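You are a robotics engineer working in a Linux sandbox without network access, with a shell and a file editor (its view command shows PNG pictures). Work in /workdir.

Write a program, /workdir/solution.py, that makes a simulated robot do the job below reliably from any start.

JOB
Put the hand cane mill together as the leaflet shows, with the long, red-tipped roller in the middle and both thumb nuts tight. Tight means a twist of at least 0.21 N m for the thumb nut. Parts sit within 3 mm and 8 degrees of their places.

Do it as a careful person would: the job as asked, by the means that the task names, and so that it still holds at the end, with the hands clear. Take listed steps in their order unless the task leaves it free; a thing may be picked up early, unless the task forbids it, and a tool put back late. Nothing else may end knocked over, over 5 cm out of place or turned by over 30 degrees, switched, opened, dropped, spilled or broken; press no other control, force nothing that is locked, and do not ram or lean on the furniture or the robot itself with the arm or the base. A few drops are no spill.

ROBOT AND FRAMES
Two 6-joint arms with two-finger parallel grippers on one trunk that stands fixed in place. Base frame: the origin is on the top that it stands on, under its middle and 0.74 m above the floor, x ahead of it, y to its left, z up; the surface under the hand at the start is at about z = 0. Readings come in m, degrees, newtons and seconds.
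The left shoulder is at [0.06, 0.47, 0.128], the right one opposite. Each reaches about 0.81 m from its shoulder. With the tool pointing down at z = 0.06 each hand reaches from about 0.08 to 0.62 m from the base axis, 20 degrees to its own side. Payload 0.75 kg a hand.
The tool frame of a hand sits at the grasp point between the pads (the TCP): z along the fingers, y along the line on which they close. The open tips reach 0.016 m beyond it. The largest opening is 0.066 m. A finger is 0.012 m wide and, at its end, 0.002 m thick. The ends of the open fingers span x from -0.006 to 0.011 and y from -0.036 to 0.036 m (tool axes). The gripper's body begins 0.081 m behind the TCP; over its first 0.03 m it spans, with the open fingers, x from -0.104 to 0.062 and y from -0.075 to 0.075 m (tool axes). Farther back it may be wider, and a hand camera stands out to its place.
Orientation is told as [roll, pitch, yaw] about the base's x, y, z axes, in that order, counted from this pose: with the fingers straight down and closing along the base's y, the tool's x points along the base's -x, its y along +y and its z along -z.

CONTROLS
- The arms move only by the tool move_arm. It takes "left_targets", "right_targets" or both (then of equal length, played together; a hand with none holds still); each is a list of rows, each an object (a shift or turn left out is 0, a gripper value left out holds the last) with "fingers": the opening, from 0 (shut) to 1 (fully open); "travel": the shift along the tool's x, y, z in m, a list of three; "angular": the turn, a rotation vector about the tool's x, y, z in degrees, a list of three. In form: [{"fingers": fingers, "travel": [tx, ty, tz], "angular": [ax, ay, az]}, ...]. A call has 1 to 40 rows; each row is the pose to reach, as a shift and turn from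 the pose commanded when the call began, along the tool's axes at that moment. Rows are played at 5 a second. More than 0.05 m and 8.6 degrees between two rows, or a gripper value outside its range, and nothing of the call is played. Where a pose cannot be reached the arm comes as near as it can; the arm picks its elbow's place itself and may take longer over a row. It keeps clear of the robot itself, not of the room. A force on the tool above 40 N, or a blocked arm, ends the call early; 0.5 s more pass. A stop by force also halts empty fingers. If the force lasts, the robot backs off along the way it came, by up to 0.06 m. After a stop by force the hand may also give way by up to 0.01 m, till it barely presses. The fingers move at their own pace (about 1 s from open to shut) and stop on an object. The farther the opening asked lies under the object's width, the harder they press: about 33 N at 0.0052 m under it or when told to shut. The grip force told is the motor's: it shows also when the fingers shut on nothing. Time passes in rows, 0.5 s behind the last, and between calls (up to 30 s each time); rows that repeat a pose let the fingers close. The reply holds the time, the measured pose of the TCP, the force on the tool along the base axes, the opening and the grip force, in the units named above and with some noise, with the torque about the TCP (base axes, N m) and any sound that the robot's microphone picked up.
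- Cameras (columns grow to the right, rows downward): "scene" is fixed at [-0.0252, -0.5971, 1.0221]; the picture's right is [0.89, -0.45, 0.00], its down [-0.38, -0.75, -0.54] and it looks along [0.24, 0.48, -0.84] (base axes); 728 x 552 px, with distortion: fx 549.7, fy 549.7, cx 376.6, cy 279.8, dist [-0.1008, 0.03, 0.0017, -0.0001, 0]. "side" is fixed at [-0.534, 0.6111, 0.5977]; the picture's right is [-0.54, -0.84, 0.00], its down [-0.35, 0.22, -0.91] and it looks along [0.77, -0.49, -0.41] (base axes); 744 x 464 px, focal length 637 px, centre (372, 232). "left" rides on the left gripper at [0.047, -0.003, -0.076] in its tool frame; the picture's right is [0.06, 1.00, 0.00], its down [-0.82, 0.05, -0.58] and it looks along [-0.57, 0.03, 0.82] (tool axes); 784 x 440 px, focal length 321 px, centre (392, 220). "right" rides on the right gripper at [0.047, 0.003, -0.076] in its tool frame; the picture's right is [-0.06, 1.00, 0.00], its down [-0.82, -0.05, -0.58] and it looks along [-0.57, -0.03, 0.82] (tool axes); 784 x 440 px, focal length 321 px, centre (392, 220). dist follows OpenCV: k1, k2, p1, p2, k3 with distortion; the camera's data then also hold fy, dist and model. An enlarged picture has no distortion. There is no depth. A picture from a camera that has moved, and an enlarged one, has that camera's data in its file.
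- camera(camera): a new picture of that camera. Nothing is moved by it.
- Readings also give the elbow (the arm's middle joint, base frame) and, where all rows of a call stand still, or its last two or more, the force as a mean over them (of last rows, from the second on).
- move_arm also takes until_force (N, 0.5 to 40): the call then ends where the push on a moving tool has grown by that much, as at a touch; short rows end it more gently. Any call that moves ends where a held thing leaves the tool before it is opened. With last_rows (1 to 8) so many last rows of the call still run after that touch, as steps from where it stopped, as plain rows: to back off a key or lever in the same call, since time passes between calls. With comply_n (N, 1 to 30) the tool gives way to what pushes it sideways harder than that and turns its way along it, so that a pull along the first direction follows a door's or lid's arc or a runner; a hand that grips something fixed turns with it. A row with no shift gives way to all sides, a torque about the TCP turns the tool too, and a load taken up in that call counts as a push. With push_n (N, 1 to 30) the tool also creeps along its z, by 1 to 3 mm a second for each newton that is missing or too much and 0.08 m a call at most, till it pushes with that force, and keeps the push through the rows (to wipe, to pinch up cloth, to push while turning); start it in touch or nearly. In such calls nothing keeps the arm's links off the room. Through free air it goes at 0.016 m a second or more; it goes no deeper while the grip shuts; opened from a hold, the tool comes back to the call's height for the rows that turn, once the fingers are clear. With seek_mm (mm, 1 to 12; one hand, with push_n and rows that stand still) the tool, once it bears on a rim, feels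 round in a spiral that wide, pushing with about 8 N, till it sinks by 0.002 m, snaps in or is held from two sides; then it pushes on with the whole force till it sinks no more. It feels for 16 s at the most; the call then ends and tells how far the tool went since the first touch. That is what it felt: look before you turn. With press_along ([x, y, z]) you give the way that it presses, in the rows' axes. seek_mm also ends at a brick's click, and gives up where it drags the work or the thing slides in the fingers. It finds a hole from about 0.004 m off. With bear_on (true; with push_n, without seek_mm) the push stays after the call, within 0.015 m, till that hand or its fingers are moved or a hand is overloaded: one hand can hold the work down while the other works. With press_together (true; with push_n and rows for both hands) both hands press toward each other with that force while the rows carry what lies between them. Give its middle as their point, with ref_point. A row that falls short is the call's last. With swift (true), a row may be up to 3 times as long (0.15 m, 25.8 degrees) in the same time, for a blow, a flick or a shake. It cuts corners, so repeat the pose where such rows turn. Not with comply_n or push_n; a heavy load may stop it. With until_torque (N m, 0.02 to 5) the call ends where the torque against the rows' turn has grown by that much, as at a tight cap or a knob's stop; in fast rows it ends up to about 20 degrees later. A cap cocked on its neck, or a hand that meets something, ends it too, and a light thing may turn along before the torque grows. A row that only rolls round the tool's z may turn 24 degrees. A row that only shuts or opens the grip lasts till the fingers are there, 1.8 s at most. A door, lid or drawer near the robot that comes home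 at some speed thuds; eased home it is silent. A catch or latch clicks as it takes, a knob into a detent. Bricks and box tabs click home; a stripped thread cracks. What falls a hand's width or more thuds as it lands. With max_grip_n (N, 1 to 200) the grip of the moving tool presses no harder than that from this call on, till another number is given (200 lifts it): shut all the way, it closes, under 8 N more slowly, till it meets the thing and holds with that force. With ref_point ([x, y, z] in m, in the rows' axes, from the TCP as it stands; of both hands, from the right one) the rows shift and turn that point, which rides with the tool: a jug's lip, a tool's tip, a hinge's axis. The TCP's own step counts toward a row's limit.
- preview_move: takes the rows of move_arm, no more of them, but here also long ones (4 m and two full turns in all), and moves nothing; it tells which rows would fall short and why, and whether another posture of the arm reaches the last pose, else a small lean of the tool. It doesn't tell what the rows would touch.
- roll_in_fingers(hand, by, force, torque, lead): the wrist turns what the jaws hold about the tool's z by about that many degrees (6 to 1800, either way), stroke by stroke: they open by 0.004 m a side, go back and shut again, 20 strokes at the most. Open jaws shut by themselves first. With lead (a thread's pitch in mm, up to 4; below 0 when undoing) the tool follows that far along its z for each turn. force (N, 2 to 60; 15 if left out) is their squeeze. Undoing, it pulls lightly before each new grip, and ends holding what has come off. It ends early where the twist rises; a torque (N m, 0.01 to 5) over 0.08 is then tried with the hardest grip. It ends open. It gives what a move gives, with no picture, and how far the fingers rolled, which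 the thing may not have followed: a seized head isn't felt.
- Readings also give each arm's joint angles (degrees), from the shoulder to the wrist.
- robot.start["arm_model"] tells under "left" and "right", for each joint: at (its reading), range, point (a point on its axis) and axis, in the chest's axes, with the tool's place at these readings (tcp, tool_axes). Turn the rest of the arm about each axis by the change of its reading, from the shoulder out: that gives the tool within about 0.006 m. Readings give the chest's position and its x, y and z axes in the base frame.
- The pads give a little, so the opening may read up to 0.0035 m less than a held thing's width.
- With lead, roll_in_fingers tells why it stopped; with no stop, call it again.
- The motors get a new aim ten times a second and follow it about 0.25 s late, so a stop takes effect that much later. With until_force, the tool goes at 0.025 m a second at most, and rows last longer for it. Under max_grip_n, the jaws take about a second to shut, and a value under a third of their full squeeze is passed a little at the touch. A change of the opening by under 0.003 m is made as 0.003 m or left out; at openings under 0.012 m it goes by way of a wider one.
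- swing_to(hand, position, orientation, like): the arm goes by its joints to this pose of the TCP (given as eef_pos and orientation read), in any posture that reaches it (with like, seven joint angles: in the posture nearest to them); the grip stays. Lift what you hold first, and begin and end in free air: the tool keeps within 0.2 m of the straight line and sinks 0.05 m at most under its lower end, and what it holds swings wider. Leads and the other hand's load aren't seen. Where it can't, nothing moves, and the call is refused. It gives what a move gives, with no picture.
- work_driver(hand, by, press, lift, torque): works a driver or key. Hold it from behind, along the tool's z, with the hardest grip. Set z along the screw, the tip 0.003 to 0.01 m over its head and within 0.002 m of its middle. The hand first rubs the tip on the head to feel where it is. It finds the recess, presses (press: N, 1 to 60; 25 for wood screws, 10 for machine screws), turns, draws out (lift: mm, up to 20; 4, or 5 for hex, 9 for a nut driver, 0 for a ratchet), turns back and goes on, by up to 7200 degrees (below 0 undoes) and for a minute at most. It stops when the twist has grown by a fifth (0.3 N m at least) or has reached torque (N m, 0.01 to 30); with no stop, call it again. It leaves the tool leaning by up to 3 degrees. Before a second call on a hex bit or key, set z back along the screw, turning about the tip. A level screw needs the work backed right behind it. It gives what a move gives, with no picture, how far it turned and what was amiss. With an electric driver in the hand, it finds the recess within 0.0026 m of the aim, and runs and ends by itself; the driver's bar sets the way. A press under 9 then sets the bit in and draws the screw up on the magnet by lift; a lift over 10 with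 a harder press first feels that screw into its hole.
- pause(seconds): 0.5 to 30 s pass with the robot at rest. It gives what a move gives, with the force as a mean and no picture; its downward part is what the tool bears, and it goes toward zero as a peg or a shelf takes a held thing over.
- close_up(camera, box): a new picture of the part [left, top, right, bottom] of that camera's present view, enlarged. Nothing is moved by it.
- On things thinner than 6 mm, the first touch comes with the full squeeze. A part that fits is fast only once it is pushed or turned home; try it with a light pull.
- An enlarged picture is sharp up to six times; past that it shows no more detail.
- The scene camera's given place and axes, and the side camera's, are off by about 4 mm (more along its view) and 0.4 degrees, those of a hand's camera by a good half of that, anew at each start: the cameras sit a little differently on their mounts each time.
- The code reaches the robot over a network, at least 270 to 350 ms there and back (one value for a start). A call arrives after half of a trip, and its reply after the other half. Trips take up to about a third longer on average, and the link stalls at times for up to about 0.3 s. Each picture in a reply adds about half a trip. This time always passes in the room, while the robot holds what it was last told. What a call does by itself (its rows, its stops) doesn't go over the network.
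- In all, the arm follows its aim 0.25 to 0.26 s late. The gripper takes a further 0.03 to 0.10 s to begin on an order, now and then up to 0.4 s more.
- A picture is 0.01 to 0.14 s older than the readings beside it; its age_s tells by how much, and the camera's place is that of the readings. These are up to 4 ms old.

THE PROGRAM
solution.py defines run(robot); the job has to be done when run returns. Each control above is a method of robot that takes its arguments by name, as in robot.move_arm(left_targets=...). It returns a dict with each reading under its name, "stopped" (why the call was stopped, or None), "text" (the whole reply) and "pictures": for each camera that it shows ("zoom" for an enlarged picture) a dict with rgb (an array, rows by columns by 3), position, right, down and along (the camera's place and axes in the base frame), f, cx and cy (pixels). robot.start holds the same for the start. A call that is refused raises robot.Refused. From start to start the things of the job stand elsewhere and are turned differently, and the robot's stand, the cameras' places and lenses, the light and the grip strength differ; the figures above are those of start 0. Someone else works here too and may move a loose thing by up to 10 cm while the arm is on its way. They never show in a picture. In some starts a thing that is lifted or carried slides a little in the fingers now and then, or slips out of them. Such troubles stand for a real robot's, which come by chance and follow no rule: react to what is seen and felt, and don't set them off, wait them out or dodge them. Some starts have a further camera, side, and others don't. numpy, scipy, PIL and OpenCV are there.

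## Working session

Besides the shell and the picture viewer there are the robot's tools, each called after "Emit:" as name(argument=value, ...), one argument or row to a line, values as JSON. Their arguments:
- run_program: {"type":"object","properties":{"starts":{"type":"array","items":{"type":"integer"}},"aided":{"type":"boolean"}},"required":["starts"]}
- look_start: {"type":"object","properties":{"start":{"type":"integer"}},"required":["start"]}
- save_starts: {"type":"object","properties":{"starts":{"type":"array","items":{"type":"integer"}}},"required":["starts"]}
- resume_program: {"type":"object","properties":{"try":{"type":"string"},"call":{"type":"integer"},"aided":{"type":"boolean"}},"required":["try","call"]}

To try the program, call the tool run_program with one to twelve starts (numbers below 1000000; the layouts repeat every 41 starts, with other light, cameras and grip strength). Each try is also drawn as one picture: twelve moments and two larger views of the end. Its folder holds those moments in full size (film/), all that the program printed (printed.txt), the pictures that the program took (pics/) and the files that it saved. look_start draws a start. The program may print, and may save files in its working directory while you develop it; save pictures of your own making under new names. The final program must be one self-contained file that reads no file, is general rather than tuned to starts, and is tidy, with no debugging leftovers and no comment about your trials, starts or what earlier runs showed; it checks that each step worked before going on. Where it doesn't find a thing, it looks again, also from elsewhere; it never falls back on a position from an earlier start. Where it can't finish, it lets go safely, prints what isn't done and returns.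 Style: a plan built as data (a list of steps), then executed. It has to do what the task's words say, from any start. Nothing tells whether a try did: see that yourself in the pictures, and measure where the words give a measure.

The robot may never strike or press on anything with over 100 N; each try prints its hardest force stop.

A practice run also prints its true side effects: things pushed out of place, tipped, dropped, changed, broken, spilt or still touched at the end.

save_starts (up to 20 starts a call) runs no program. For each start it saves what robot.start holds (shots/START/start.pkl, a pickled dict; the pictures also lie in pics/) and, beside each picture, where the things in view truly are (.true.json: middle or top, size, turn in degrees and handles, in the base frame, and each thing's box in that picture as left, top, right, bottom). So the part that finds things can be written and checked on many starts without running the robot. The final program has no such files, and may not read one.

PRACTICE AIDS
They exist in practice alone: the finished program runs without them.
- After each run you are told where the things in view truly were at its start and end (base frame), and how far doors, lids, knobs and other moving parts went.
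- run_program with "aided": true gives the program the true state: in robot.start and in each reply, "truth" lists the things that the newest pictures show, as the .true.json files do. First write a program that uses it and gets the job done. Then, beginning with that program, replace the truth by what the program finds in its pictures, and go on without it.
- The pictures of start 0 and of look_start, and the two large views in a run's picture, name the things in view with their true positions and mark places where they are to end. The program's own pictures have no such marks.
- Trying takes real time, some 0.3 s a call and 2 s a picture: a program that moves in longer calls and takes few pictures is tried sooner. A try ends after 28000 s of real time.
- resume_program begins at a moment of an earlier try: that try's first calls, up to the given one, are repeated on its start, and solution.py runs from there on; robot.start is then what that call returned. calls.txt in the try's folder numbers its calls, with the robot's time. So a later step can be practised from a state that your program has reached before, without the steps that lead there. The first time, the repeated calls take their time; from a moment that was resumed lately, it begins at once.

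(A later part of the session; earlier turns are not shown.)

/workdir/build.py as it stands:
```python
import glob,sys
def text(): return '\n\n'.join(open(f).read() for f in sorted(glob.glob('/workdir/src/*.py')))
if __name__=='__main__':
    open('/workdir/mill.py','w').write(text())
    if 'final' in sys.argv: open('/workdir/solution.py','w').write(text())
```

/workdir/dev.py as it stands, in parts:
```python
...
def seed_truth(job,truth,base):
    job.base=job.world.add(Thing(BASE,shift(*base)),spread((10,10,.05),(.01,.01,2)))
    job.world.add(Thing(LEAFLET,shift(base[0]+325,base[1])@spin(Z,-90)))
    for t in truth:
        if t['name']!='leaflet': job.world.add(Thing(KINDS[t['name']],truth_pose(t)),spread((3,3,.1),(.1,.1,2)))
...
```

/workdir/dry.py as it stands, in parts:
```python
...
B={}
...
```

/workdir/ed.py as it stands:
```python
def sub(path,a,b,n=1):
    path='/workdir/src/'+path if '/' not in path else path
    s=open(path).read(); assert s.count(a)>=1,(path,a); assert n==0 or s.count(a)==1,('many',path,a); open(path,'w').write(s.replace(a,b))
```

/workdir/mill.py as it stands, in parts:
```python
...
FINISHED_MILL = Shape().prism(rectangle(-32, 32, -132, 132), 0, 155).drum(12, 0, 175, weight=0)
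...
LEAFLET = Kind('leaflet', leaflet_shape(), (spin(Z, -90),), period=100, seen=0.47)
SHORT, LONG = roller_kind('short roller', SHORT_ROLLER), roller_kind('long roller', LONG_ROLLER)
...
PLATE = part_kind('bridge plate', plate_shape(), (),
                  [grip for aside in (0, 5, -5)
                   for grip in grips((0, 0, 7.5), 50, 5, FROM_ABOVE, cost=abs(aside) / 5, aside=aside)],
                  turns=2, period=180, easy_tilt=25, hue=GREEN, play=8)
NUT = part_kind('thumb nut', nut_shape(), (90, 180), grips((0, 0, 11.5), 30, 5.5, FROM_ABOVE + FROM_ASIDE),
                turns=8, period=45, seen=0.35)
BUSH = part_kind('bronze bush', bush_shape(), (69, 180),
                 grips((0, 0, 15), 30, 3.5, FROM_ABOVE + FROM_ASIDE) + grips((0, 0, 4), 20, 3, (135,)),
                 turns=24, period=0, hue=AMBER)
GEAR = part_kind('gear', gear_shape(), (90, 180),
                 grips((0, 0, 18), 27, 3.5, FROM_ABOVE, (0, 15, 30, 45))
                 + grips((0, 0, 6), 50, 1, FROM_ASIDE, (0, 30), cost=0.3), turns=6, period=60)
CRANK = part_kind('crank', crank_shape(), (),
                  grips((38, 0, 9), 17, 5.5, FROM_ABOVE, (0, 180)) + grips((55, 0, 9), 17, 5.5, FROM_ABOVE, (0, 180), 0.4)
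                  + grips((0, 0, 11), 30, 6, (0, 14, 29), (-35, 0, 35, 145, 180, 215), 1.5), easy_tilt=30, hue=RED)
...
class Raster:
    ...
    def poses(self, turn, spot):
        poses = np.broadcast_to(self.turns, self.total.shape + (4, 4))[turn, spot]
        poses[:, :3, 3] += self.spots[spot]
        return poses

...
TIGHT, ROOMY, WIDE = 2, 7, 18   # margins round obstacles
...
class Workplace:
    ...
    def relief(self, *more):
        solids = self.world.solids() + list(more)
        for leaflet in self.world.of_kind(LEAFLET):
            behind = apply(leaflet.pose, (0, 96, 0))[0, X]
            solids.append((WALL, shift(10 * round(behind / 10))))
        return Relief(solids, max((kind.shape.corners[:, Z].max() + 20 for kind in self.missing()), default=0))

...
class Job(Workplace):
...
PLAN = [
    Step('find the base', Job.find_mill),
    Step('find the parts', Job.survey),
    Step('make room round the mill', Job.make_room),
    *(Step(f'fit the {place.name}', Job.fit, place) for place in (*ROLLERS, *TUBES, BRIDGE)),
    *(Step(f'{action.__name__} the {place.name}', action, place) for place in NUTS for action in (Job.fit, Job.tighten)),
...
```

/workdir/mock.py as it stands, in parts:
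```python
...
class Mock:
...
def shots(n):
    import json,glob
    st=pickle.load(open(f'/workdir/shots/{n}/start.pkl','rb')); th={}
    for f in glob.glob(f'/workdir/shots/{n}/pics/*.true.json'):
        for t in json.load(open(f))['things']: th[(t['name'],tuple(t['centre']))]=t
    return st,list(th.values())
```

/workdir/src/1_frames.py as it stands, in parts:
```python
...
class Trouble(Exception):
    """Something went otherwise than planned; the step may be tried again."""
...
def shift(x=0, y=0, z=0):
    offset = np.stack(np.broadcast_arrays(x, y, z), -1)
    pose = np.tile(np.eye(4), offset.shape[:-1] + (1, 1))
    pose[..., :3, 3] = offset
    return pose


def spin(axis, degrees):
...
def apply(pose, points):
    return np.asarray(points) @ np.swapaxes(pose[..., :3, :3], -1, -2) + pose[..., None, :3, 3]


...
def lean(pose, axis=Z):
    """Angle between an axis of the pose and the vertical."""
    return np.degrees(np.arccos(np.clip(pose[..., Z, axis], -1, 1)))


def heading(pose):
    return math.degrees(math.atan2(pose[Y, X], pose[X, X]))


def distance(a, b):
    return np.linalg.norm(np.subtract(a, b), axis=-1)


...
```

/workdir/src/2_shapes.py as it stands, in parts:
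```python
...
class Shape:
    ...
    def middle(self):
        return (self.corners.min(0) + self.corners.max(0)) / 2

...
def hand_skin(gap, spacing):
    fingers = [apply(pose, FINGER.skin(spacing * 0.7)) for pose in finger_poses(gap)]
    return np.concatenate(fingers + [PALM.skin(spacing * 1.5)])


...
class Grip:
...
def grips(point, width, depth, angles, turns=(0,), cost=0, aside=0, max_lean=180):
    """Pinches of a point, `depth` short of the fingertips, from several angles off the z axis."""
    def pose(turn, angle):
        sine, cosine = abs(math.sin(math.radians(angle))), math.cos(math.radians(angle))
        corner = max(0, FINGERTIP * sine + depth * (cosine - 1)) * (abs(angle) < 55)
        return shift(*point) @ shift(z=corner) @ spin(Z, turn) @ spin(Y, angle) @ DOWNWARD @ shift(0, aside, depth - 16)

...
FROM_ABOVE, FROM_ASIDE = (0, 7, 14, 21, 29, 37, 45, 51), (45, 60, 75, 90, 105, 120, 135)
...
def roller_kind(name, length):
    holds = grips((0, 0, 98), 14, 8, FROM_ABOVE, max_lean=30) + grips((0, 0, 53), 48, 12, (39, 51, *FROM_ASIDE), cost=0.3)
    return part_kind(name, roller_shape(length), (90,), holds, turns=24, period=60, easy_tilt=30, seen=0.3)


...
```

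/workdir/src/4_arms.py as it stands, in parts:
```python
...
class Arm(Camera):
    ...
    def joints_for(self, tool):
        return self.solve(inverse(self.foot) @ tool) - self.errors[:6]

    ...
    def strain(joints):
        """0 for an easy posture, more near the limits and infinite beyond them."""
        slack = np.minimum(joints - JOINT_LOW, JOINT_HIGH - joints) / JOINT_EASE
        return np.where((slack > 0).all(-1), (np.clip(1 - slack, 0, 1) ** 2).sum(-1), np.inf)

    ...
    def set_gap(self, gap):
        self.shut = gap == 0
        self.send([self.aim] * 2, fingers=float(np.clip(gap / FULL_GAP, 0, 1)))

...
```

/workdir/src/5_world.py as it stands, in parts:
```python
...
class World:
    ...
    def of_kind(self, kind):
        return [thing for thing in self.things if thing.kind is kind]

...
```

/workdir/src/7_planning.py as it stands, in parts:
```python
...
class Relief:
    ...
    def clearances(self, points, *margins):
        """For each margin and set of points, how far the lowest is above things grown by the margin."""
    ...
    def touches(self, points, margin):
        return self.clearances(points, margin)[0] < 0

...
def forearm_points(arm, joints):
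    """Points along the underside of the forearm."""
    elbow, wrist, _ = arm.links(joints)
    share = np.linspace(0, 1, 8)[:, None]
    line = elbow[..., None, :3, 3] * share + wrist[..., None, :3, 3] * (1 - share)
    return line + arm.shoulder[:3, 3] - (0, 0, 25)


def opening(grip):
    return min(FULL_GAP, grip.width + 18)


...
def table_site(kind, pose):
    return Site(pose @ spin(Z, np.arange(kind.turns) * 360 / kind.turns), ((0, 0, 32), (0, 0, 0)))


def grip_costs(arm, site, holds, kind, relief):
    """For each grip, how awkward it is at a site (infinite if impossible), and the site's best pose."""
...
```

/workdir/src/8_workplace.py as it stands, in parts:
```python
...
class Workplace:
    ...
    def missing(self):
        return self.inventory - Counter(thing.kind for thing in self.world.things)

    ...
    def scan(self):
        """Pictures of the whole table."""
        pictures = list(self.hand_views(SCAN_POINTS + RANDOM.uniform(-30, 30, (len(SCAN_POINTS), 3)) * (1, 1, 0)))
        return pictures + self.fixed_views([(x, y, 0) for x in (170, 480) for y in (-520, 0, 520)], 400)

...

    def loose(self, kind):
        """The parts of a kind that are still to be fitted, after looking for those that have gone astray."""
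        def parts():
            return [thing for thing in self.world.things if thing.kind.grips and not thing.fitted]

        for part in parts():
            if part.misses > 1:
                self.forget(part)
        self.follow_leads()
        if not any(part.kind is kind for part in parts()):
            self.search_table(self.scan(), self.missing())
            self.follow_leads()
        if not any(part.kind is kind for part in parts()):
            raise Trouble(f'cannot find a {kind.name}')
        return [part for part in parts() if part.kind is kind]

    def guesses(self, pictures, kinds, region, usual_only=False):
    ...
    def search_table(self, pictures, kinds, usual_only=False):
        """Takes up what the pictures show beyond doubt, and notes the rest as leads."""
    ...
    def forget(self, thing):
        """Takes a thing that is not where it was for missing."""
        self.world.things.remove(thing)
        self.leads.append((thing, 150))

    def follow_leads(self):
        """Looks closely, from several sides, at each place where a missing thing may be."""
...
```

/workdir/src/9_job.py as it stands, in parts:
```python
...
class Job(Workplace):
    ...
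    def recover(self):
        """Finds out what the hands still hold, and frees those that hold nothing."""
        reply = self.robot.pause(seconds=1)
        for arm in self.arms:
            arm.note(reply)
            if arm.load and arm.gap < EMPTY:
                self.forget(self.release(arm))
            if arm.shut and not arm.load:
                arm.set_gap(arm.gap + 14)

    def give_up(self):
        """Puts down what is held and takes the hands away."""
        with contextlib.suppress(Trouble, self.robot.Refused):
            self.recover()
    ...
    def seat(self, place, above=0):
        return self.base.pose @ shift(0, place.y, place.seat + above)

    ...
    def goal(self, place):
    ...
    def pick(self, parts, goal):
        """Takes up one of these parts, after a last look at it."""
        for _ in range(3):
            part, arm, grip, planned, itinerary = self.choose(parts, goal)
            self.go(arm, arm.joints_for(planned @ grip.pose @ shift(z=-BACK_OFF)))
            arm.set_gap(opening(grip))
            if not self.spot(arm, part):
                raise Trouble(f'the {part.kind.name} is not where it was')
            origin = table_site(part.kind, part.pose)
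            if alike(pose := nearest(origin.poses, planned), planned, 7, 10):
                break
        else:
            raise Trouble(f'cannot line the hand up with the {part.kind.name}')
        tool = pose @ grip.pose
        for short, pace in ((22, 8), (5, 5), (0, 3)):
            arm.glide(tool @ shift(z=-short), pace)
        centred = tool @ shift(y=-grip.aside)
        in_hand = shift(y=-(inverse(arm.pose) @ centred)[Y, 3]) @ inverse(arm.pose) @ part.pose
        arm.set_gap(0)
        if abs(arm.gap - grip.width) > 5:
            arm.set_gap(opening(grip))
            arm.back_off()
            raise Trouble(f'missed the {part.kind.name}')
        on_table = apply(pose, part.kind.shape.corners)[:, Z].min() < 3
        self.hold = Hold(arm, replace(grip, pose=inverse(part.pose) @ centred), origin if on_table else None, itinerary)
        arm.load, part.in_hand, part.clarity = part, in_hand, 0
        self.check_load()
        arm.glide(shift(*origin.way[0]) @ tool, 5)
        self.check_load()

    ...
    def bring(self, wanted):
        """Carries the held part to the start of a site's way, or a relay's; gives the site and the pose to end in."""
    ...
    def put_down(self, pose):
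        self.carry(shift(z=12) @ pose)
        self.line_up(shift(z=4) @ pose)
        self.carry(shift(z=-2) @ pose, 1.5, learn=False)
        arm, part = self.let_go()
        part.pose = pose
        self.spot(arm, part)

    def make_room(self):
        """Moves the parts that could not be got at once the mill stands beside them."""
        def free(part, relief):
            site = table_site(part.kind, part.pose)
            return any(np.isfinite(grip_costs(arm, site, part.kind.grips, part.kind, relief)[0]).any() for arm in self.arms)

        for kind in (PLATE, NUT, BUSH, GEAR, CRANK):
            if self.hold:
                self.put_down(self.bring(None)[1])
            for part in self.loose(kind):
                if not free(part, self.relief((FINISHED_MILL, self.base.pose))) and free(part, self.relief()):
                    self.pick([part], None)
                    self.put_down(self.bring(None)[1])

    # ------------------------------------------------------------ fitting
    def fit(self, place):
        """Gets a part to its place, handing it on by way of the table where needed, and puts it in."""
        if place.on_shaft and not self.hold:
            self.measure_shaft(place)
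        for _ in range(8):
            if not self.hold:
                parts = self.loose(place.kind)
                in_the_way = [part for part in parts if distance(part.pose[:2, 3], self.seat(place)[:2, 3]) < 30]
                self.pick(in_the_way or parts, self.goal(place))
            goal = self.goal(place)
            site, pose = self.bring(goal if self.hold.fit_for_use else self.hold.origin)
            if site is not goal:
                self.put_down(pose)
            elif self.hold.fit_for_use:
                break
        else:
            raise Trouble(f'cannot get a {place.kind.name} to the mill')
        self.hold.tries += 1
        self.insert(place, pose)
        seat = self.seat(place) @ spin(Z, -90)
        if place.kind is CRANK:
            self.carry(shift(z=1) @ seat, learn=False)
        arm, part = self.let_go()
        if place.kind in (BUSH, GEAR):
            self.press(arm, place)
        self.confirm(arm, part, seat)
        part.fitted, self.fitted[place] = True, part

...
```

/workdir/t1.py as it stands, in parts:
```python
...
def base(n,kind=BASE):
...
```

```bash
cd /workdir && cat src/1_frames.py src/4_arms.py src/5_world.py
```

```text
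"""Puts the hand cane mill together.

The parts are found by matching edge models to the pictures.  The same matches calibrate the
arms, whose readings are off by degrees.  The job is the list PLAN; each of its steps picks a
part up (handing it on by way of the table where one grip will not do), fits it and checks it.

Lengths are in mm and angles in degrees.  A pose is a 4 x 4 matrix; a twist is a small change of
pose, a shift followed by a rotation vector in radians.
"""
import contextlib
import functools
import itertools
import math
from collections import Counter
from dataclasses import dataclass, replace

import cv2
import numpy as np
from scipy.linalg import block_diag
from scipy.spatial import ConvexHull
from scipy.spatial.transform import Rotation

X, Y, Z = 0, 1, 2
RANDOM = np.random.default_rng(0)


class Trouble(Exception):
    """Something went otherwise than planned; the step may be tried again."""


# ---------------------------------------------------------------- poses

def shift(x=0, y=0, z=0):
    offset = np.stack(np.broadcast_arrays(x, y, z), -1)
    pose = np.tile(np.eye(4), offset.shape[:-1] + (1, 1))
    pose[..., :3, 3] = offset
    return pose


def spin(axis, degrees):
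    angle = np.radians(degrees)
    pose = np.tile(np.eye(4), np.shape(angle) + (1, 1))
    i, j = (axis + 1) % 3, (axis + 2) % 3
    pose[..., i, i] = pose[..., j, j] = np.cos(angle)
    pose[..., j, i], pose[..., i, j] = np.sin(angle), -np.sin(angle)
    return pose


inverse = np.linalg.inv
IDENTITY = np.eye(4)
DOWNWARD = spin(Y, 180)


def apply(pose, points):
    return np.asarray(points) @ np.swapaxes(pose[..., :3, :3], -1, -2) + pose[..., None, :3, 3]


def nudge(pose, twist):
    moved = pose.copy()
    moved[:3, :3] = cv2.Rodrigues(np.asarray(twist[3:], float))[0] @ pose[:3, :3]
    moved[:3, 3] += twist[:3]
    return moved


def twist_from(start, end):
    turn = Rotation.from_matrix(end[:3, :3] @ start[:3, :3].T)
    return np.r_[end[:3, 3] - start[:3, 3], turn.as_rotvec()]


def spread(mm, degrees):
    """Standard deviations of a twist."""
    return np.r_[np.broadcast_to(mm, 3), np.radians(np.broadcast_to(degrees, 3))]


def lean(pose, axis=Z):
    """Angle between an axis of the pose and the vertical."""
    return np.degrees(np.arccos(np.clip(pose[..., Z, axis], -1, 1)))


def heading(pose):
    return math.degrees(math.atan2(pose[Y, X], pose[X, X]))


def distance(a, b):
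    return np.linalg.norm(np.subtract(a, b), axis=-1)


def nearest(poses, pose):
    """The one of these poses that is turned most like a given one."""
    return poses[(poses[:, :3, :3] * pose[:3, :3]).sum((1, 2)).argmax()]


def alike(a, b, mm, degrees):
    twist = twist_from(a, b)
    return np.linalg.norm(twist[:3]) < mm and np.degrees(np.linalg.norm(twist[3:])) < degrees
# ---------------------------------------------------------------- cameras and arms

class Camera:
    """A fixed camera; `errors` says how far it sits from where it is said to be."""
    doubt = spread(5, 0.5)

    def __init__(self, robot, name):
        self.robot, self.name = robot, name
        self.errors = np.zeros(len(self.doubt))

    def picture(self, arms, box=None):
        """A new picture, or an enlarged part of one, in which these arms may stand in the way."""
        if box is None:
            data = self.robot.camera(camera=self.name)['pictures'][self.name]
        else:
            data = self.robot.close_up(camera=self.name, box=[float(v) for v in box])['pictures']['zoom']
        back = inverse(self.view(read_camera_pose(data)))
        arms = sorted(arms, key=lambda arm: arm is not self)
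        return Picture(self, data, [(shape, back @ pose) for arm in arms for shape, pose in arm.solids(arm is self)])

    def view(self, read_pose, change=0):
        """Where the camera truly is when its pose reads so."""
        return nudge(read_pose, self.errors + change)

    def correct(self, change):
        self.errors = self.errors + change


UPPER_ARM, CROOK, FOREARM, HAND = math.hypot(60, 300), math.degrees(math.atan2(60, 300)), 300, 200
FULL_GAP = 66
BACK_OFF = 55   # how far from a grasp the hand comes in and goes out
LOAD = 2        # where in an arm's solids the held part stands
JOINT_LOW, JOINT_HIGH = np.array([-64, -98, 27, -120, 12, -169]), np.array([75.5, 66, 168, 120, 123, 169])
JOINT_EASE = np.array([4, 10, 22, 40, 15, 8])       # so near a limit a posture counts as strained
JOINT_LEVER = np.array([8, 8, 5, 3.5, 3.5, 1.3])    # mm that the hand moves per degree


class Arm(Camera):
    """An arm and its camera.  Its errors are joint offsets and twists of its foot and its camera."""
    doubt = np.r_[1.2, 0.5, 0.6, 3.5, 1.2, 3.5, spread((4, 4, 1), 0.35), spread(2.5, 0.25)]

    def __init__(self, robot, name):
        super().__init__(robot, name)
        self.side = -1 if name == 'left' else 1
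        self.shoulder = shift(60, -470 * self.side, 128)
        self.lag = np.zeros(6)      # what the joints trail by, beyond sag and friction
        self.load = None            # the part that it holds
        self.shut = False
        self.note(robot.start)
        self.aim = self.read_pose   # the commanded pose, to which rows are relative
        self.astray = True          # whether that pose is known only roughly
        self.lens = inverse(self.read_pose) @ read_camera_pose(robot.start['pictures'][name])

    def links(self, joints):
        """Poses of the elbow, the wrist and the tool, seen from the shoulder."""
        q = np.moveaxis(joints, -1, 0)
        elbow = spin(Z, self.side * q[0]) @ spin(Y, q[1]) @ shift(60, 0, 300) @ spin(Y, q[2] - 90)
        wrist = elbow @ shift(FOREARM) @ spin(X, self.side * q[3]) @ spin(Y, q[4]) @ spin(X, self.side * q[5])
        return elbow, wrist, wrist @ shift(HAND) @ spin(Y, 90)

    def solve(self, tool):
        """Joints for tool poses seen from the shoulder; not a number where out of reach."""
        x, y, z = np.moveaxis(tool[..., :3, 3] - HAND * tool[..., :3, Z], -1, 0)
        span = np.sqrt(x * x + y * y + z * z)
        with np.errstate(invalid='ignore'):
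            rise = np.arccos((UPPER_ARM ** 2 + span ** 2 - FOREARM ** 2) / (2 * UPPER_ARM * span))
            bend = np.arccos((UPPER_ARM ** 2 + FOREARM ** 2 - span ** 2) / (2 * UPPER_ARM * FOREARM))
        waist = np.degrees(np.arctan2(y, x))
        shoulder = np.degrees(np.arctan2(np.hypot(x, y), z) - rise) - CROOK
        elbow = 180 + CROOK - np.degrees(bend)
        rest = spin(Y, 90 - shoulder - elbow) @ spin(Z, -waist) @ tool @ spin(Y, -90)
        return np.stack([self.side * waist, shoulder, elbow,
                         self.side * np.degrees(np.arctan2(rest[..., 1, 0], -rest[..., 2, 0])),
                         np.degrees(np.arccos(np.clip(rest[..., 0, 0], -1, 1))),
                         self.side * np.degrees(np.arctan2(rest[..., 0, 1], rest[..., 0, 2]))], -1)

    @property
    def foot(self):
        return nudge(self.shoulder, self.errors[6:12])

    @property
    def mount(self):
        return nudge(self.lens, self.errors[12:])

    def pose_at(self, joints):
        """Where the tool truly is when the joints read so."""
        return self.foot @ self.links(joints + self.errors[:6])[-1]

    def joints_for(self, tool):
        return self.solve(inverse(self.foot) @ tool) - self.errors[:6]

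    @property
    def pose(self):
        return self.pose_at(self.joints)

    def view(self, read_pose, change=0):
        errors = self.errors + change
        joints = self.solve(inverse(self.shoulder) @ read_pose @ inverse(self.lens))
        tool = nudge(self.shoulder, errors[6:12]) @ self.links(joints + errors[:6])[-1]
        return tool @ nudge(self.lens, errors[12:])

    def solids(self, own_view=False):
        """The (shape, pose) of its fingers, of what they hold and, but for its own view, of the rest."""
        tool = self.pose
        solids = [(FINGER, tool @ pose) for pose in finger_poses(self.gap)]
        if self.load:
            solids.append((self.load.kind.shape, tool @ self.load.in_hand))
        if not own_view:
            forearm = self.foot @ self.links(self.joints)[0]
            upper_arm = forearm @ spin(Y, CROOK - self.joints[2]) @ shift(-UPPER_ARM)
            solids += [(PALM, tool), (LIMB, forearm), (LIMB, upper_arm)]
        return solids

    @property
    def skin(self):
        """Points on the hand and then on what it holds, in the tool's frame."""
        held = [apply(self.load.in_hand, self.load.kind.shape.skin(9))] if self.load else []
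        return np.concatenate([hand_skin(round(self.gap), 14), *held])

    @staticmethod
    def strain(joints):
        """0 for an easy posture, more near the limits and infinite beyond them."""
        slack = np.minimum(joints - JOINT_LOW, JOINT_HIGH - joints) / JOINT_EASE
        return np.where((slack > 0).all(-1), (np.clip(1 - slack, 0, 1) ** 2).sum(-1), np.inf)

    def crowding(self, joints, skin):
        """0 for a hand well away from the arm's own foot, more where the robot may refuse to go."""
        x, y, z = apply(self.links(joints)[-1], skin).T
        return (max(0, 12 - np.maximum(np.hypot(x, y) - 110, z + 53).min()) / 5) ** 2

    def reaches(self, tool):
        return np.isfinite(self.strain(self.joints_for(tool)))

    def note(self, reply):
        roll, pitch, yaw = reply[self.name + '_orientation']
        place = shift(*np.multiply(reply[self.name + '_eef_pos'], 1000))
        self.read_pose = place @ spin(Z, yaw) @ spin(Y, pitch) @ spin(X, roll) @ DOWNWARD
        self.joints = self.solve(inverse(self.shoulder) @ self.read_pose)
        self.gap = 1000 * reply[self.name + '_finger_gap']
        return reply

    def lose_aim(self):
        self.aim, self.astray = self.read_pose, True

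    def swing(self, joints):
        """Goes to a posture by the robot's own means, after which the commanded pose is known."""
        aim = self.shoulder @ self.links(joints)[-1]
        angles = Rotation.from_matrix((aim @ DOWNWARD)[:3, :3]).as_euler('xyz', degrees=True)
        reply = self.note(self.robot.swing_to(hand=self.name, position=(aim[:3, 3] / 1000).tolist(),
                                              orientation=angles.tolist(), like=np.insert(joints, 2, 0).tolist()))
        self.aim, self.astray = aim, False
        self.check(reply)

    def check(self, reply):
        if reply['stopped'] or 'out of reach' in reply['text']:
            self.lose_aim()
            raise Trouble(f"{self.name} arm stopped: {reply['stopped'] or 'out of reach'}")

    def send(self, aims, **settings):
        rows = []
        for aim in aims:
            twist = twist_from(IDENTITY, inverse(self.aim) @ aim)
            rows.append(dict(travel=(twist[:3] / 1000).tolist(), angular=np.degrees(twist[3:]).tolist(), **settings))
        reply = self.note(self.robot.move_arm(**{self.name + '_targets': rows}))
        self.aim = aims[-1]
        self.check(reply)

    def set_gap(self, gap):
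        self.shut = gap == 0
        self.send([self.aim] * 2, fingers=float(np.clip(gap / FULL_GAP, 0, 1)))

    def roll(self, gap, degrees, **limits):
        """Sets the fingers and rolls the hand; gives the twist that it ends with, or None if a limit ended it."""
        angles = np.linspace(0, degrees, int(abs(degrees) / 23) + 2)[1:]
        rows = [dict(fingers=gap / FULL_GAP)] * 2 + [dict(angular=[0, 0, float(angle)]) for angle in angles]
        self.shut = gap == 0
        reply = self.note(self.robot.move_arm(**{self.name + '_targets': rows}, **limits))
        if reply['stopped']:
            return self.lose_aim()
        self.aim = self.aim @ spin(Z, degrees)
        return -self.read_pose[:3, Z] @ reply[self.name + '_wrist_torque']

    def roll_to(self, gap, angle, **limits):
        return self.roll(gap, angle - self.side * self.joints[5], **limits)

    def play(self, path, change, learn=True):
        """Runs through postures, leading each joint by its sag and its friction."""
        sag = 0.0036 * (np.linalg.norm(self.links(path)[1][:, :2, 3], axis=1, keepdims=True) - 80)
        centre = path - self.lag - sag * (0, 1, 0, 0, 0, 0) - (0, 0, 0.45, 0, 0, 0)
        friction = (0.15, 0.55, 0.5, 0.15, 0.15, 0.1) + sag * (0, 0.4, 0, 0, 0, 0)
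        way = change * JOINT_LEVER
        led = centre + friction * np.clip(way / (0.1 * np.abs(way).max() + 1e-9), -1, 1)
        self.send(self.shoulder @ self.links(np.r_[led, led[[-1, -1]], centre[-1:]])[-1])
        if learn:
            self.lag = self.lag + 0.4 * np.clip(self.joints - path[-1], -1.5, 1.5)

    def travel(self, joints):
        """A smooth move, straight in the joints."""
        start, change = self.joints, joints - self.joints
        poses = self.pose_at(start + np.linspace(0, 1, 9)[:, None] * change)
        steps = np.array([twist_from(a, b) for a, b in zip(poses, poses[1:])])
        rows = 8 * max(np.linalg.norm(steps[:, :3], axis=1).max() / 21,
                       np.degrees(np.linalg.norm(steps[:, 3:], axis=1)).max() / 4.4)
        pieces = int(rows / 33) + 1
        time = np.linspace(0, 1, int(rows / pieces) + 4)[1:, None]
        for piece in range(pieces):
            self.play(start + change * (piece + time * time * (3 - 2 * time)) / pieces, change)

    def glide(self, tool, pace=5, learn=True):
        """A slow move along a straight line, at `pace` mm a row."""
        twist = twist_from(tool, self.pose)
        turn = np.degrees(np.linalg.norm(twist[3:]))
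        if turn < 1:
            twist[3:] = 0
        rows = min(36, int(max(np.linalg.norm(twist[:3]) / pace, turn / 2.5)) + 1)
        path = self.joints_for(np.array([nudge(tool, twist * left) for left in np.linspace(1, 0, rows + 1)]))
        if np.isnan(path).any() or np.abs(np.diff(path, axis=0)).max() > 12:
            raise Trouble(f'{self.name} arm cannot move straight there')
        self.play(path[1:], path[-1] - path[0], learn)

    def back_off(self):
        """Draws the hand back from where it has let go, as far as it can."""
        tool = self.pose
        ways = np.array([tool @ shift(z=-BACK_OFF), shift(z=40) @ tool, tool @ shift(z=-25), shift(z=12) @ tool])
        if self.reaches(ways).any():
            self.glide(ways[self.reaches(ways).argmax()], 7)
# ---------------------------------------------------------------- what is known

ON_TABLE = spread((3, 3, 0.1), (0.1, 0.1, 3))
IN_HAND = spread((2.5, 1, 3), (1.2, 3, 3))     # in the tool's axes


class Thing:
    def __init__(self, kind, pose):
        self.kind, self.pose = kind, pose
        self.in_hand = None     # its pose in the tool's frame, while it is held
        self.clarity = 0        # the support with which it was last seen there
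        self.fitted = False
        self.misses = 0         # pictures in a row that should have shown it and did not

    @property
    def middle(self):
        return apply(self.pose, self.kind.shape.middle)[0]

    @property
    def upright(self):
        return lean(self.pose) < 10

    def correct(self, change):
        self.pose = nudge(self.pose, change)


class World:
    """A Kalman filter over the errors of arms and cameras and the poses of things."""

    def __init__(self, cameras):
        self.covariance, self.slots, self.things = np.zeros((0, 0)), {}, []
        for camera in cameras:
            camera.errors = np.zeros(len(camera.doubt))
            self.doubt(camera, camera.doubt)

    def scratch(self):
        """A copy in which guesses can be tried out."""
        other = World([])
        other.covariance, other.slots, other.things = self.covariance.copy(), dict(self.slots), self.things
        return other

    def doubt(self, member, deviations):
        """Sets aside how sure the filter was of a camera or thing."""
        if member not in self.slots:
            self.slots[member] = slice(len(self.covariance), len(self.covariance) + len(deviations))
            self.covariance = block_diag(self.covariance, np.eye(len(deviations)))
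        slot = self.slots[member]
        self.covariance[slot], self.covariance[:, slot] = 0, 0
        self.covariance[slot, slot] = np.diag(deviations ** 2)

    def add(self, thing, deviations=ON_TABLE):
        self.things.append(thing)
        self.doubt(thing, deviations)
        return thing

    def of_kind(self, kind):
        return [thing for thing in self.things if thing.kind is kind]

    def solids(self, but=None):
        """The (shape, pose) of all that is not in a hand."""
        return [(STAND, IDENTITY)] + [(thing.kind.shape, thing.pose) for thing in self.things
                                      if thing is not but and thing.in_hand is None]

    def occupied(self, guess):
        """Whether known things take up the room that a guess needs."""
        points = apply(guess.pose, guess.kind.shape.core)
        taken = np.any([(apply(inverse(pose), points) @ planes[:, :3].T + planes[:, 3] < 0).all(1)
                        for shape, pose in self.solids() for planes in shape.planes], axis=0)
        return taken.mean() > 0.15

    def blockers(self, picture, but=None):
        back = inverse(picture.view)
        return [(shape, back @ pose) for shape, pose in self.solids(but)] + picture.blockers

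    def expect(self, picture, thing):
        """A thing's pose in the camera's frame, its rates of change and its covariance."""
        view = picture.view
        axes, carry = np.kron(np.eye(2), view[:3, :3].T), np.eye(6)
        carry[:3, 3:] = np.cross(thing.pose[:3, 3] - view[:3, 3], np.eye(3))
        rates = np.zeros((6, len(self.covariance)))
        rates[:, self.slots[picture.camera]] = -axes @ carry @ picture.view_rates
        rates[:, self.slots[thing]] = axes
        noise = carry @ np.diag(spread(0.15, 0.04) ** 2) @ carry.T + np.diag(spread(0.1, 0.15) ** 2)
        return inverse(view) @ thing.pose, rates, rates @ self.covariance @ rates.T + axes @ noise @ axes.T

    def observe(self, picture, thing, turns=(0,), alone=False, credit=0):
        """Matches a thing, trying these turns about its axis, and learns from a sound match.

        With `alone` it learns about that thing only.  A match right where it is expected gets `credit` more support.
        """
        pose, rates, covariance = self.expect(picture, thing)
        blockers = self.blockers(picture, thing)
        tries = [(match(picture, thing.kind, pose @ spin(Z, turn), covariance, blockers), turn) for turn in turns]
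        found, turn = max(tries, key=lambda pair: pair[0].merit)
        found.support += credit * (found.surprise < 1.8)
        if found.sound:
            thing.pose, thing.misses = thing.pose @ spin(Z, turn), 0
            gain = self.covariance @ rates.T @ inverse(covariance)
            if alone:
                gain *= np.isin(np.arange(len(gain)), np.r_[self.slots[thing]])[:, None]
            after = inverse(inverse(covariance) + found.information)
            self.covariance -= gain @ (covariance - after) @ gain.T
            change = gain @ twist_from(pose @ spin(Z, turn), found.pose)
            for member in [thing] if alone else self.slots:
                member.correct(change[self.slots[member]])
        return found

    def prominence(self, picture, thing):
        """Pixels of edge that a thing should show."""
        pose = inverse(picture.view) @ thing.pose
        if not picture.shows(apply(pose, thing.kind.shape.corners)).any():
            return 0
        return Outline(picture, thing.kind.shape, pose, self.blockers(picture, thing), 40).length

    def learn(self, picture, but=None):
        """Takes the things in a picture as landmarks, and notes those that are not there."""
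        slot = self.slots[picture.camera]
        self.covariance[slot, slot] += np.diag((0.005 * picture.camera.doubt) ** 2)
        sizes = {thing: self.prominence(picture, thing) for thing in self.things
                 if thing.in_hand is None and thing is not but and thing.kind not in (LEAFLET, BLOCK)}
        for thing in sorted(sizes, key=lambda thing: (thing.kind is not BASE, -sizes[thing]))[:6]:
            if sizes[thing] > 80:
                found = self.observe(picture, thing)
                thing.misses += found.length > 150 and found.support < 0.5 * thing.kind.seen

    def measure_load(self, picture):
        """Measures how a held part sits in the fingers, which it may have slid in."""
        arm = picture.camera
        part, tool = arm.load, inverse(arm.mount)
        shape, axes = part.kind.shape, np.kron(np.eye(2), tool[:3, :3])
        blockers = [blocker for blocker in self.blockers(picture) if blocker is not picture.blockers[LOAD]]

        def fit(pose):
            return match(picture, part.kind, pose, axes @ np.diag(IN_HAND ** 2) @ axes.T, blockers)

        found = fit(tool @ part.in_hand)
        if not found.sound or found.support < 0.8 * part.clarity:
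            far = min(48, shape.radius)
            x, z, angle = np.mgrid[-far:far:2, -12:far / 2:2, -45:46:2.5].reshape(3, -1)
            poses = tool @ shift(x, 0, z + 11) @ spin(Y, angle) @ shift(z=-11) @ part.in_hand
            for other in map(fit, leaders(shape, poses, rough_fits(picture, shape, poses, 1.5)[0], 5, 6)):
                if other.sound and other.support > found.support + 0.08:
                    found = other
        if found.sound:
            picture.blockers[LOAD], part.clarity = (shape, found.pose), found.support
            self.learn(picture)
            part.in_hand = arm.mount @ found.pose
        return found.sound
```

```bash
cd /workdir && cat mock.py | head -60; cat > t7.py <<'E'
from dry import *
import dry
n=2
st,th=shots(n); rb=Mock(st); job=Job(rb,PLAN)
seed_truth(job,th,B[n]); l=LF[str(n)]; job.world.of_kind(LEAFLET)[0].pose=shift(l[0],l[1])@spin(Z,l[2]); job.inventory=Counter(t.kind for t in job.world.things)
for t in job.world.things: print(t.kind.name,t.middle.round(),round(float(lean(t.pose))),round(heading(t.pose)))
p=job.world.of_kind(LONG)[0]; arm=job.arms[0]; rel=job.relief()
site=table_site(LONG,p.pose)
for g in LONG.grips[15:]:
    tools=site.poses@g.pose
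    for t in tools:
        tilt,slope=180-lean(t),abs(90-lean(t,Y))
        if tilt<53 and slope<25:
            j=arm.joints_for(t); skin=hand_skin(opening(g),7)
            ways=np.array([shift(z=32)@t,t,t@shift(z=-22),t@shift(z=-55)]); J=arm.joints_for(ways)
            pts=apply(ways,skin); c=rel.clearances(pts,TIGHT)[0]
            cells=rel.cells(pts)@(rel.CELLS[Y],1); d=pts[...,2]-rel.levels[TIGHT][cells]; k=np.unravel_index(d.argmin(),d.shape)
            print(round(float(180-lean(g.pose))),'tilt',round(tilt),'slope',round(slope),'strain',arm.strain(J).round(1),'clear',c.round(),pts[k].round(),'fore',rel.touches(forearm_points(arm,J),WIDE))
E
python3 t7.py
```

```text
"""kinematic stand-in: perfect arm, no pictures (vision stubbed)"""
import dev
from dev import *
class Mock:
    class Refused(Exception): pass
    def __init__(s,start):
        s.start=start; s.aim={}; s.gap={'left':.066,'right':.066}; s.t=0; s.calls=0
        for h in s.gap: s.aim[h]=Arm(s,h).read_pose
    def reply(s):
        s.calls+=1; r=dict(stopped=None,text='',t=s.t)
        for h in s.gap:
            a=Arm.__new__(Arm); a.side=-1 if h=='left' else 1; sh=shift(60,-470*a.side,128); q=a.solve(inverse(sh)@s.aim[h]); assert np.isfinite(q).all()
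            sag=.0036*(np.linalg.norm(a.links(q)[1][:2,3])-80); M=sh@a.links(q+[0,sag,.45,0,0,0])[-1]
            r[h+'_eef_pos']=M[:3,3]/1000; r[h+'_orientation']=Rotation.from_matrix((M@DOWNWARD)[:3,:3]).as_euler('xyz',degrees=True); r[h+'_finger_gap']=s.gap[h]
        return r
    def swing_to(s,hand,position,orientation,like):
        o=orientation; s.aim[hand]=shift(*np.array(position)*1000)@spin(Z,o[2])@spin(Y,o[1])@spin(X,o[0])@DOWNWARD; s.t+=2; return s.reply()
    def move_arm(s,**k):
        for h in s.gap:
            rows=k.get(h+'_targets')
            if not rows: continue
            assert len(rows)<=40; prev=np.zeros(6); s.t+=.2*len(rows)+.85
            for w in rows:
                v=np.r_[w['travel'],w['angular']]; d=twist_from(nudge(IDENTITY,prev*[1,1,1,.01745,.01745,.01745]),nudge(IDENTITY,v*[1,1,1,.01745,.01745,.01745]))
                assert np.linalg.norm(d[:3])<.05 and np.degrees(np.linalg.norm(d[3:]))<8.6 and np.linalg.norm(v[3:])<172,(v,prev); prev=v
                if 'fingers' in w: s.gap[h]=w['fingers']*.066 or s.width/1000
            s.aim[h]=s.aim[h]@nudge(IDENTITY,np.r_[v[:3]*1000,np.radians(v[3:])])
        return s.reply()
    def roll_in_fingers(s,**k): return s.reply()
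def shots(n):
    import json,glob
    st=pickle.load(open(f'/workdir/shots/{n}/start.pkl','rb')); th={}
    for f in glob.glob(f'/workdir/shots/{n}/pics/*.true.json'):
        for t in json.load(open(f))['things']: th[(t['name'],tuple(t['centre']))]=t
    return st,list(th.values())
base [290. 150.  69.] 0 0
leaflet [621. 143. 132.] 0 -91
bronze bush [415. 315.   9.] 0 77
short roller [561. 412.  63.] 0 -6
gear [227. -45.  11.] 0 73
bronze bush [283. 347.   9.] 0 -38
long roller [257. 477.  24.] 90 -67
gear [331. -84.  11.] 0 78
bronze bush [205. 496.  13.] 69 -131
short roller [282. 582.  63.] 0 -14
gear [481.  17.  11.] 0 -116
spacer tube [406. 432.  62.] 0 -85
spacer tube [411. 382.  62.] 0 -85
bridge plate [143. 193.   6.] 0 -86
crank [ 469. -199.   36.] 0 112
thumb nut [192.  29.   8.] 0 -5
thumb nut [  41. -250.    8.] 0 -81
draining block [399. 522.  20.] 0 -85
135 tilt 45 slope 0 strain [0. 0. 0. 0.] clear [-43. -75. -60. -23.] [277. 579.  52.] fore [False False False False]
135 tilt 47 slope 15 strain [0.2 inf 1.  inf] clear [ -5. -37. -25.  21.] [278. 582.  90.] fore [False False False False]
135 tilt 47 slope 15 strain [0. 0. 0. 0.] clear [-63. -95. -88. -68.] [281. 577.  32.] fore [False False False False]
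120 tilt 30 slope 0 strain [0.  0.1 0.  0. ] clear [-14. -46. -44. -11.] [284. 582.  81.] fore [False False False False]
120 tilt 33 slope 15 strain [0.3 0.4 0.3 0.2] clear [  4. -28. -52. -42.] [135. 498. 118.] fore [False False False False]
120 tilt 33 slope 15 strain [0. 0. 0. 0.] clear [-30. -62. -72. -53.] [286. 576.  55.] fore [False False False False]
105 tilt 15 slope 0 strain [0.  0.1 0.  0. ] clear [ 19. -13.   0.  22.] [286. 557.  71.] fore [False False False False]
105 tilt 21 slope 15 strain [0.3 0.5 0.4 0.2] clear [ 15. -17.  -5. -44.] [129. 508. 126.] fore [False False False False]
105 tilt 21 slope 15 strain [0. 0. 0. 0.] clear [ -1. -33. -18.   1.] [294. 560.  50.] fore [False False False False]
90 tilt 0 slope 0 strain [0. 0. 0. 0.] clear [ 19. -13.   9.  42.] [214. 488.  12.] fore [False False False False]
90 tilt 15 slope 15 strain [0.2 0.4 0.3 0.1] clear [ 19. -13.  -2. -21.] [138. 469. 149.] fore [False False False False]
90 tilt 15 slope 15 strain [0. 0. 0. 0.] clear [27. -5. 24. 35.] [212. 487.  21.] fore [False False False False]
75 tilt 15 slope 0 strain [0. 0. 0. 0.] clear [ 19. -13.  12.  63.] [213. 491.  14.] fore [False False False False]
75 tilt 21 slope 15 strain [0.1 0.2 0.1 0. ] clear [ 15. -17.   4.  34.] [214. 492.   9.] fore [False False False False]
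75 tilt 21 slope 15 strain [0. 0. 0. 0.] clear [28. -4. 22. 34.] [211. 490.  24.] fore [False False False False]
60 tilt 30 slope 0 strain [0. 0. 0. 0.] clear [ 21. -11.  29.  58.] [215. 486.  12.] fore [False False False False]
60 tilt 33 slope 15 strain [0. 0. 0. 0.] clear [ 18. -14.   8.  30.] [213. 493.  12.] fore [False False False False]
60 tilt 33 slope 15 strain [0. 0. 0. 0.] clear [29. -3. 20. 31.] [213. 485.  22.] fore [False False False False]
51 tilt 39 slope 0 strain [0. 0. 0. 0.] clear [ 20. -12.  27.  53.] [214. 487.  13.] fore [False False False False]
51 tilt 41 slope 15 strain [0. 0. 0. 0.] clear [ 18. -14.  18.  33.] [213. 492.  14.] fore [False False False False]
51 tilt 41 slope 15 strain [0. 0. 0. 0.] clear [30. -2. 18. 32.] [213. 486.  23.] fore [False False False False]
45 tilt 45 slope 0 strain [0. 0. 0. 0.] clear [ 21. -11.  19.  49.] [214. 488.  14.] fore [False False False False]
45 tilt 47 slope 15 strain [0. 0. 0. 0.] clear [ 19. -13.  12.  31.] [213. 492.  15.] fore [False False False False]
45 tilt 47 slope 15 strain [0. 0. 0. 0.] clear [29. -3. 17. 32.] [213. 487.  23.] fore [False False False False]
39 tilt 51 slope 0 strain [0. 0. 0. 0.] clear [ 20. -12.   2.  40.] [215. 486.  11.] fore [False False False False]
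39 tilt 53 slope 15 strain [0. 0. 0. 0.] clear [ 15. -17.  -4.  26.] [289. 355.  -0.] fore [False False False False]
39 tilt 53 slope 15 strain [0. 0. 0. 0.] clear [27. -5.  9. 31.] [280. 351.  12.] fore [False False False False]
39 tilt 53 slope 15 strain [0. 0. 0. 0.] clear [29. -3. 16. 31.] [213. 485.  21.] fore [False False False False]
39 tilt 51 slope 0 strain [0. 0. 0. 0.] clear [ 20. -12.  25.  46.] [215. 486.  11.] fore [False False False False]
39 tilt 53 slope 15 strain [inf inf inf inf] clear [ 20. -12.  16.  22.] [213. 493.  14.] fore [False False False False]
45 tilt 47 slope 15 strain [0. 0. 0. 0.] clear [29. -3. 17. 32.] [213. 487.  23.] fore [False False False False]
45 tilt 45 slope 0 strain [0. 0. 0. 0.] clear [ 21. -11.  26.  49.] [214. 488.  14.] fore [False False False False]
45 tilt 47 slope 15 strain [inf inf inf inf] clear [ 19. -13.  17.  31.] [213. 492.  15.] fore [False False False False]
51 tilt 41 slope 15 strain [0. 0. 0. 0.] clear [30. -2. 18. 32.] [213. 486.  23.] fore [False False False False]
51 tilt 39 slope 0 strain [0. 0. 0. 0.] clear [ 20. -12.  27.  53.] [214. 487.  13.] fore [False False False False]
51 tilt 41 slope 15 strain [0.6 inf inf inf] clear [ 18. -14.  18.  33.] [213. 492.  14.] fore [False False False False]
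60 tilt 33 slope 15 strain [0. 0. 0. 0.] clear [29. -3. 20. 31.] [213. 485.  22.] fore [False False False False]
60 tilt 30 slope 0 strain [0. 0. 0. 0.] clear [ 21. -11.  29.  58.] [215. 486.  12.] fore [False False False False]
60 tilt 33 slope 15 strain [0.  0.6 0.3 0.2] clear [ 18. -14.   8.  30.] [213. 493.  12.] fore [False False False False]
75 tilt 21 slope 15 strain [0. 0. 0. 0.] clear [28. -4. 22. 34.] [211. 490.  24.] fore [False False False False]
75 tilt 15 slope 0 strain [0. 0. 0. 0.] clear [ 19. -13.  12.  63.] [213. 491.  14.] fore [False False False False]
75 tilt 21 slope 15 strain [0.1 0.2 0.1 0. ] clear [ 15. -17.   4.  34.] [214. 492.   9.] fore [False False False False]
90 tilt 15 slope 15 strain [0. 0. 0. 0.] clear [27. -5. 21. 35.] [212. 487.  21.] fore [False False False False]
90 tilt 0 slope 0 strain [0. 0. 0. 0.] clear [ 19. -13.   9.  42.] [214. 488.  12.] fore [False False False False]
90 tilt 15 slope 15 strain [0.2 0.4 0.3 0.1] clear [ 19. -13.  -2. -23.] [139. 470. 147.] fore [False False False False]
105 tilt 21 slope 15 strain [0. 0. 0. 0.] clear [ -1. -33. -18.   1.] [294. 560.  50.] fore [False False False False]
105 tilt 15 slope 0 strain [0.  0.1 0.  0. ] clear [ 19. -13.   0.  22.] [286. 557.  71.] fore [False False False False]
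105 tilt 21 slope 15 strain [0.3 0.5 0.4 0.2] clear [ 15. -17.  -5. -43.] [130. 504. 127.] fore [False False False False]
120 tilt 33 slope 15 strain [0. 0. 0. 0.] clear [-29. -61. -72. -53.] [286. 576.  55.] fore [False False False False]
120 tilt 30 slope 0 strain [0.  0.1 0.  0. ] clear [-14. -46. -44. -11.] [279. 580.  81.] fore [False False False False]
120 tilt 33 slope 15 strain [0.3 0.4 0.3 0.2] clear [  4. -28.  -8. -40.] [131. 499. 130.] fore [False False False False]
135 tilt 47 slope 15 strain [0. 0. 0. 0.] clear [-63. -95. -88. -68.] [281. 577.  32.] fore [False False False False]
135 tilt 45 slope 0 strain [0. 0. 0. 0.] clear [-43. -75. -60. -23.] [277. 579.  52.] fore [False False False False]
135 tilt 47 slope 15 strain [0.2 0.3 0.2 inf] clear [ -8. -40. -25.  21.] [278. 586.  87.] fore [False False False False]
```

```bash
cd /workdir && cat > e.py <<'E'
from ed import sub
sub('9_job.py','''    def make_room(self):
        """Moves the parts that could not be got at once the mill stands beside them."""
        def free(part, relief):
            site = table_site(part.kind, part.pose)
            return any(np.isfinite(grip_costs(arm, site, part.kind.grips, part.kind, relief)[0]).any() for arm in self.arms)

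        for kind in (PLATE, NUT, BUSH, GEAR, CRANK):
            if self.hold:
                self.put_down(self.bring(None)[1])
            for part in self.loose(kind):
                if not free(part, self.relief((FINISHED_MILL, self.base.pose))) and free(part, self.relief()):
                    self.pick([part], None)
                    self.put_down(self.bring(None)[1])
''','''    def set_aside(self, part):
        self.pick([part], None)
        self.put_down(self.bring(None)[1])

    def free(self, part, *obstacles):
        """Whether a hand can get at a part."""
        site, relief = table_site(part.kind, part.pose), self.relief(*obstacles)
        return any(np.isfinite(grip_costs(arm, site, part.kind.grips, part.kind, relief)[0]).any() for arm in self.arms)

    def make_room(self):
        """Moves the parts that could not be got at once the mill stands beside them."""
        for kind in (PLATE, NUT, BUSH, GEAR, CRANK):
            for part in self.loose(kind):
                if not self.free(part, (FINISHED_MILL, self.base.pose)) and self.free(part):
                    self.set_aside(part)

    def uncover(self, parts):
        """Sets their nearest neighbours aside till a hand can get at one of these parts."""
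        def gap(other):
            return min(distance(other.middle, part.middle) for part in parts)

        for other in sorted((other for other in self.unfitted() if other not in parts), key=gap)[:3]:
            if any(map(self.free, parts)):
                return
            if self.free(other):
                self.set_aside(other)
''')
sub('9_job.py','''                in_the_way = [part for part in parts if distance(part.pose[:2, 3], self.seat(place)[:2, 3]) < 30]
                self.pick(in_the_way or parts, self.goal(place))
''','''                parts = [part for part in parts if distance(part.pose[:2, 3], self.seat(place)[:2, 3]) < 30] or parts
                self.uncover(parts)
                self.pick(parts, self.goal(place))
''')
sub('9_job.py','''                arm.set_gap(arm.gap + 14)

''','''                arm.set_gap(arm.gap + 14)
        if self.hold and not self.hold.itinerary.goal:
            self.put_down(self.bring(None)[1])

''')
sub('8_workplace.py','''    def loose(self, kind):
        """The parts of a kind that are still to be fitted, after looking for those that have gone astray."""
        def parts():
            return [thing for thing in self.world.things if thing.kind.grips and not thing.fitted]

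        for part in parts():
            if part.misses > 1:
                self.forget(part)
        self.follow_leads()
        if not any(part.kind is kind for part in parts()):
            self.search_table(self.scan(), self.missing())
            self.follow_leads()
        if not any(part.kind is kind for part in parts()):
            raise Trouble(f'cannot find a {kind.name}')
        return [part for part in parts() if part.kind is kind]
''','''    def unfitted(self, *kinds):
        """The parts found that are still to be fitted: those of these kinds, or all."""
        return [thing for thing in self.world.things
                if thing.kind.grips and not thing.fitted and (thing.kind in kinds or not kinds)]

    def loose(self, kind):
        """The parts of a kind that are still to be fitted, after looking for those that have gone astray."""
        for part in self.unfitted():
            if part.misses > 1:
                self.forget(part)
        self.follow_leads()
        if not self.unfitted(kind):
            self.search_table(self.scan(), self.missing())
            self.follow_leads()
        if not self.unfitted(kind):
            raise Trouble(f'cannot find a {kind.name}')
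        return self.unfitted(kind)
''')
E
python3 e.py && python3 build.py && python3 dry.py 2
```

```text
2 (300, 150) 16 *llerl0>*bushl0>[fit the middle roller: cannot get at a long roller]>*tubel7>*tubel0>[fit the middle roller: cannot get at a long roller] FAILED 
   at [228.18 544.89  23.9 ] -67 start [inf inf] direct [0.   1.33] relays 68 68 t 150 calls 62 cpu 9
```

```bash
cd /workdir && cat > e.py <<'E'
from ed import sub
sub('9_job.py','''        for other in sorted((other for other in self.unfitted() if other not in parts), key=gap)[:3]:
            if any(map(self.free, parts)):
                return
            if self.free(other):
                self.set_aside(other)
''','''        while not any(map(self.free, parts)):
            neighbours = sorted((other for other in self.unfitted() if other not in parts and gap(other) < 130), key=gap)
            if not (neighbour := next(filter(self.free, neighbours), None)):
                return
            self.set_aside(neighbour)
'''.replace('while not any(map(self.free, parts)):\n','for _ in range(3):\n            if any(map(self.free, parts)):\n                return\n'))
sub('2_shapes.py','''    holds = grips((0, 0, 98), 14, 8, FROM_ABOVE, max_lean=30) + grips((0, 0, 53), 48, 12, (39, 51, *FROM_ASIDE), cost=0.3)
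''','''    holds = (grips((0, 0, 98), 14, 8, FROM_ABOVE, max_lean=30) + grips((0, 0, 53), 48, 12, (39, 51, *FROM_ASIDE), cost=0.3)
             + grips((0, 0, 33), 48, 12, (75, 105), cost=3) + grips((0, 0, 71), 48, 12, (45, 75, 105), cost=3))
''')
E
python3 e.py && python3 build.py && python3 dry.py 2 1 & (sleep 2; cd /workdir; python3 dry.py 9 7); wait
```

```text
2 (300, 150) 16 l45 l0 l0 l0 l0 l0 l0 r29 l0 l0 l90>l45 l0 l14 l14 r0>l7 t 1098 calls 392 cpu 25
9 (300, 150) 16 l0 l45>l0 l75>l45>l0 l0 l0 l0 l7 r14 l0 l0 l14 l0 r0>l0 r7>l0 r0>l7 t 1327 calls 464 cpu 31
1 (300, -50) 16 *later0 l14 l0 l45>r7 l0 l0>r0 r0 r14 r0 r7 l7 l0>r0 r0 r7 r14 r0 t 1253 calls 436 cpu 20
7 (300, 50) 16 l75>l45 l0 l0 l0 l0>r0 l7 r7>l7 r0 l0 l0 l7 l14 l14 r7 r14 t 1197 calls 418 cpu 21
```

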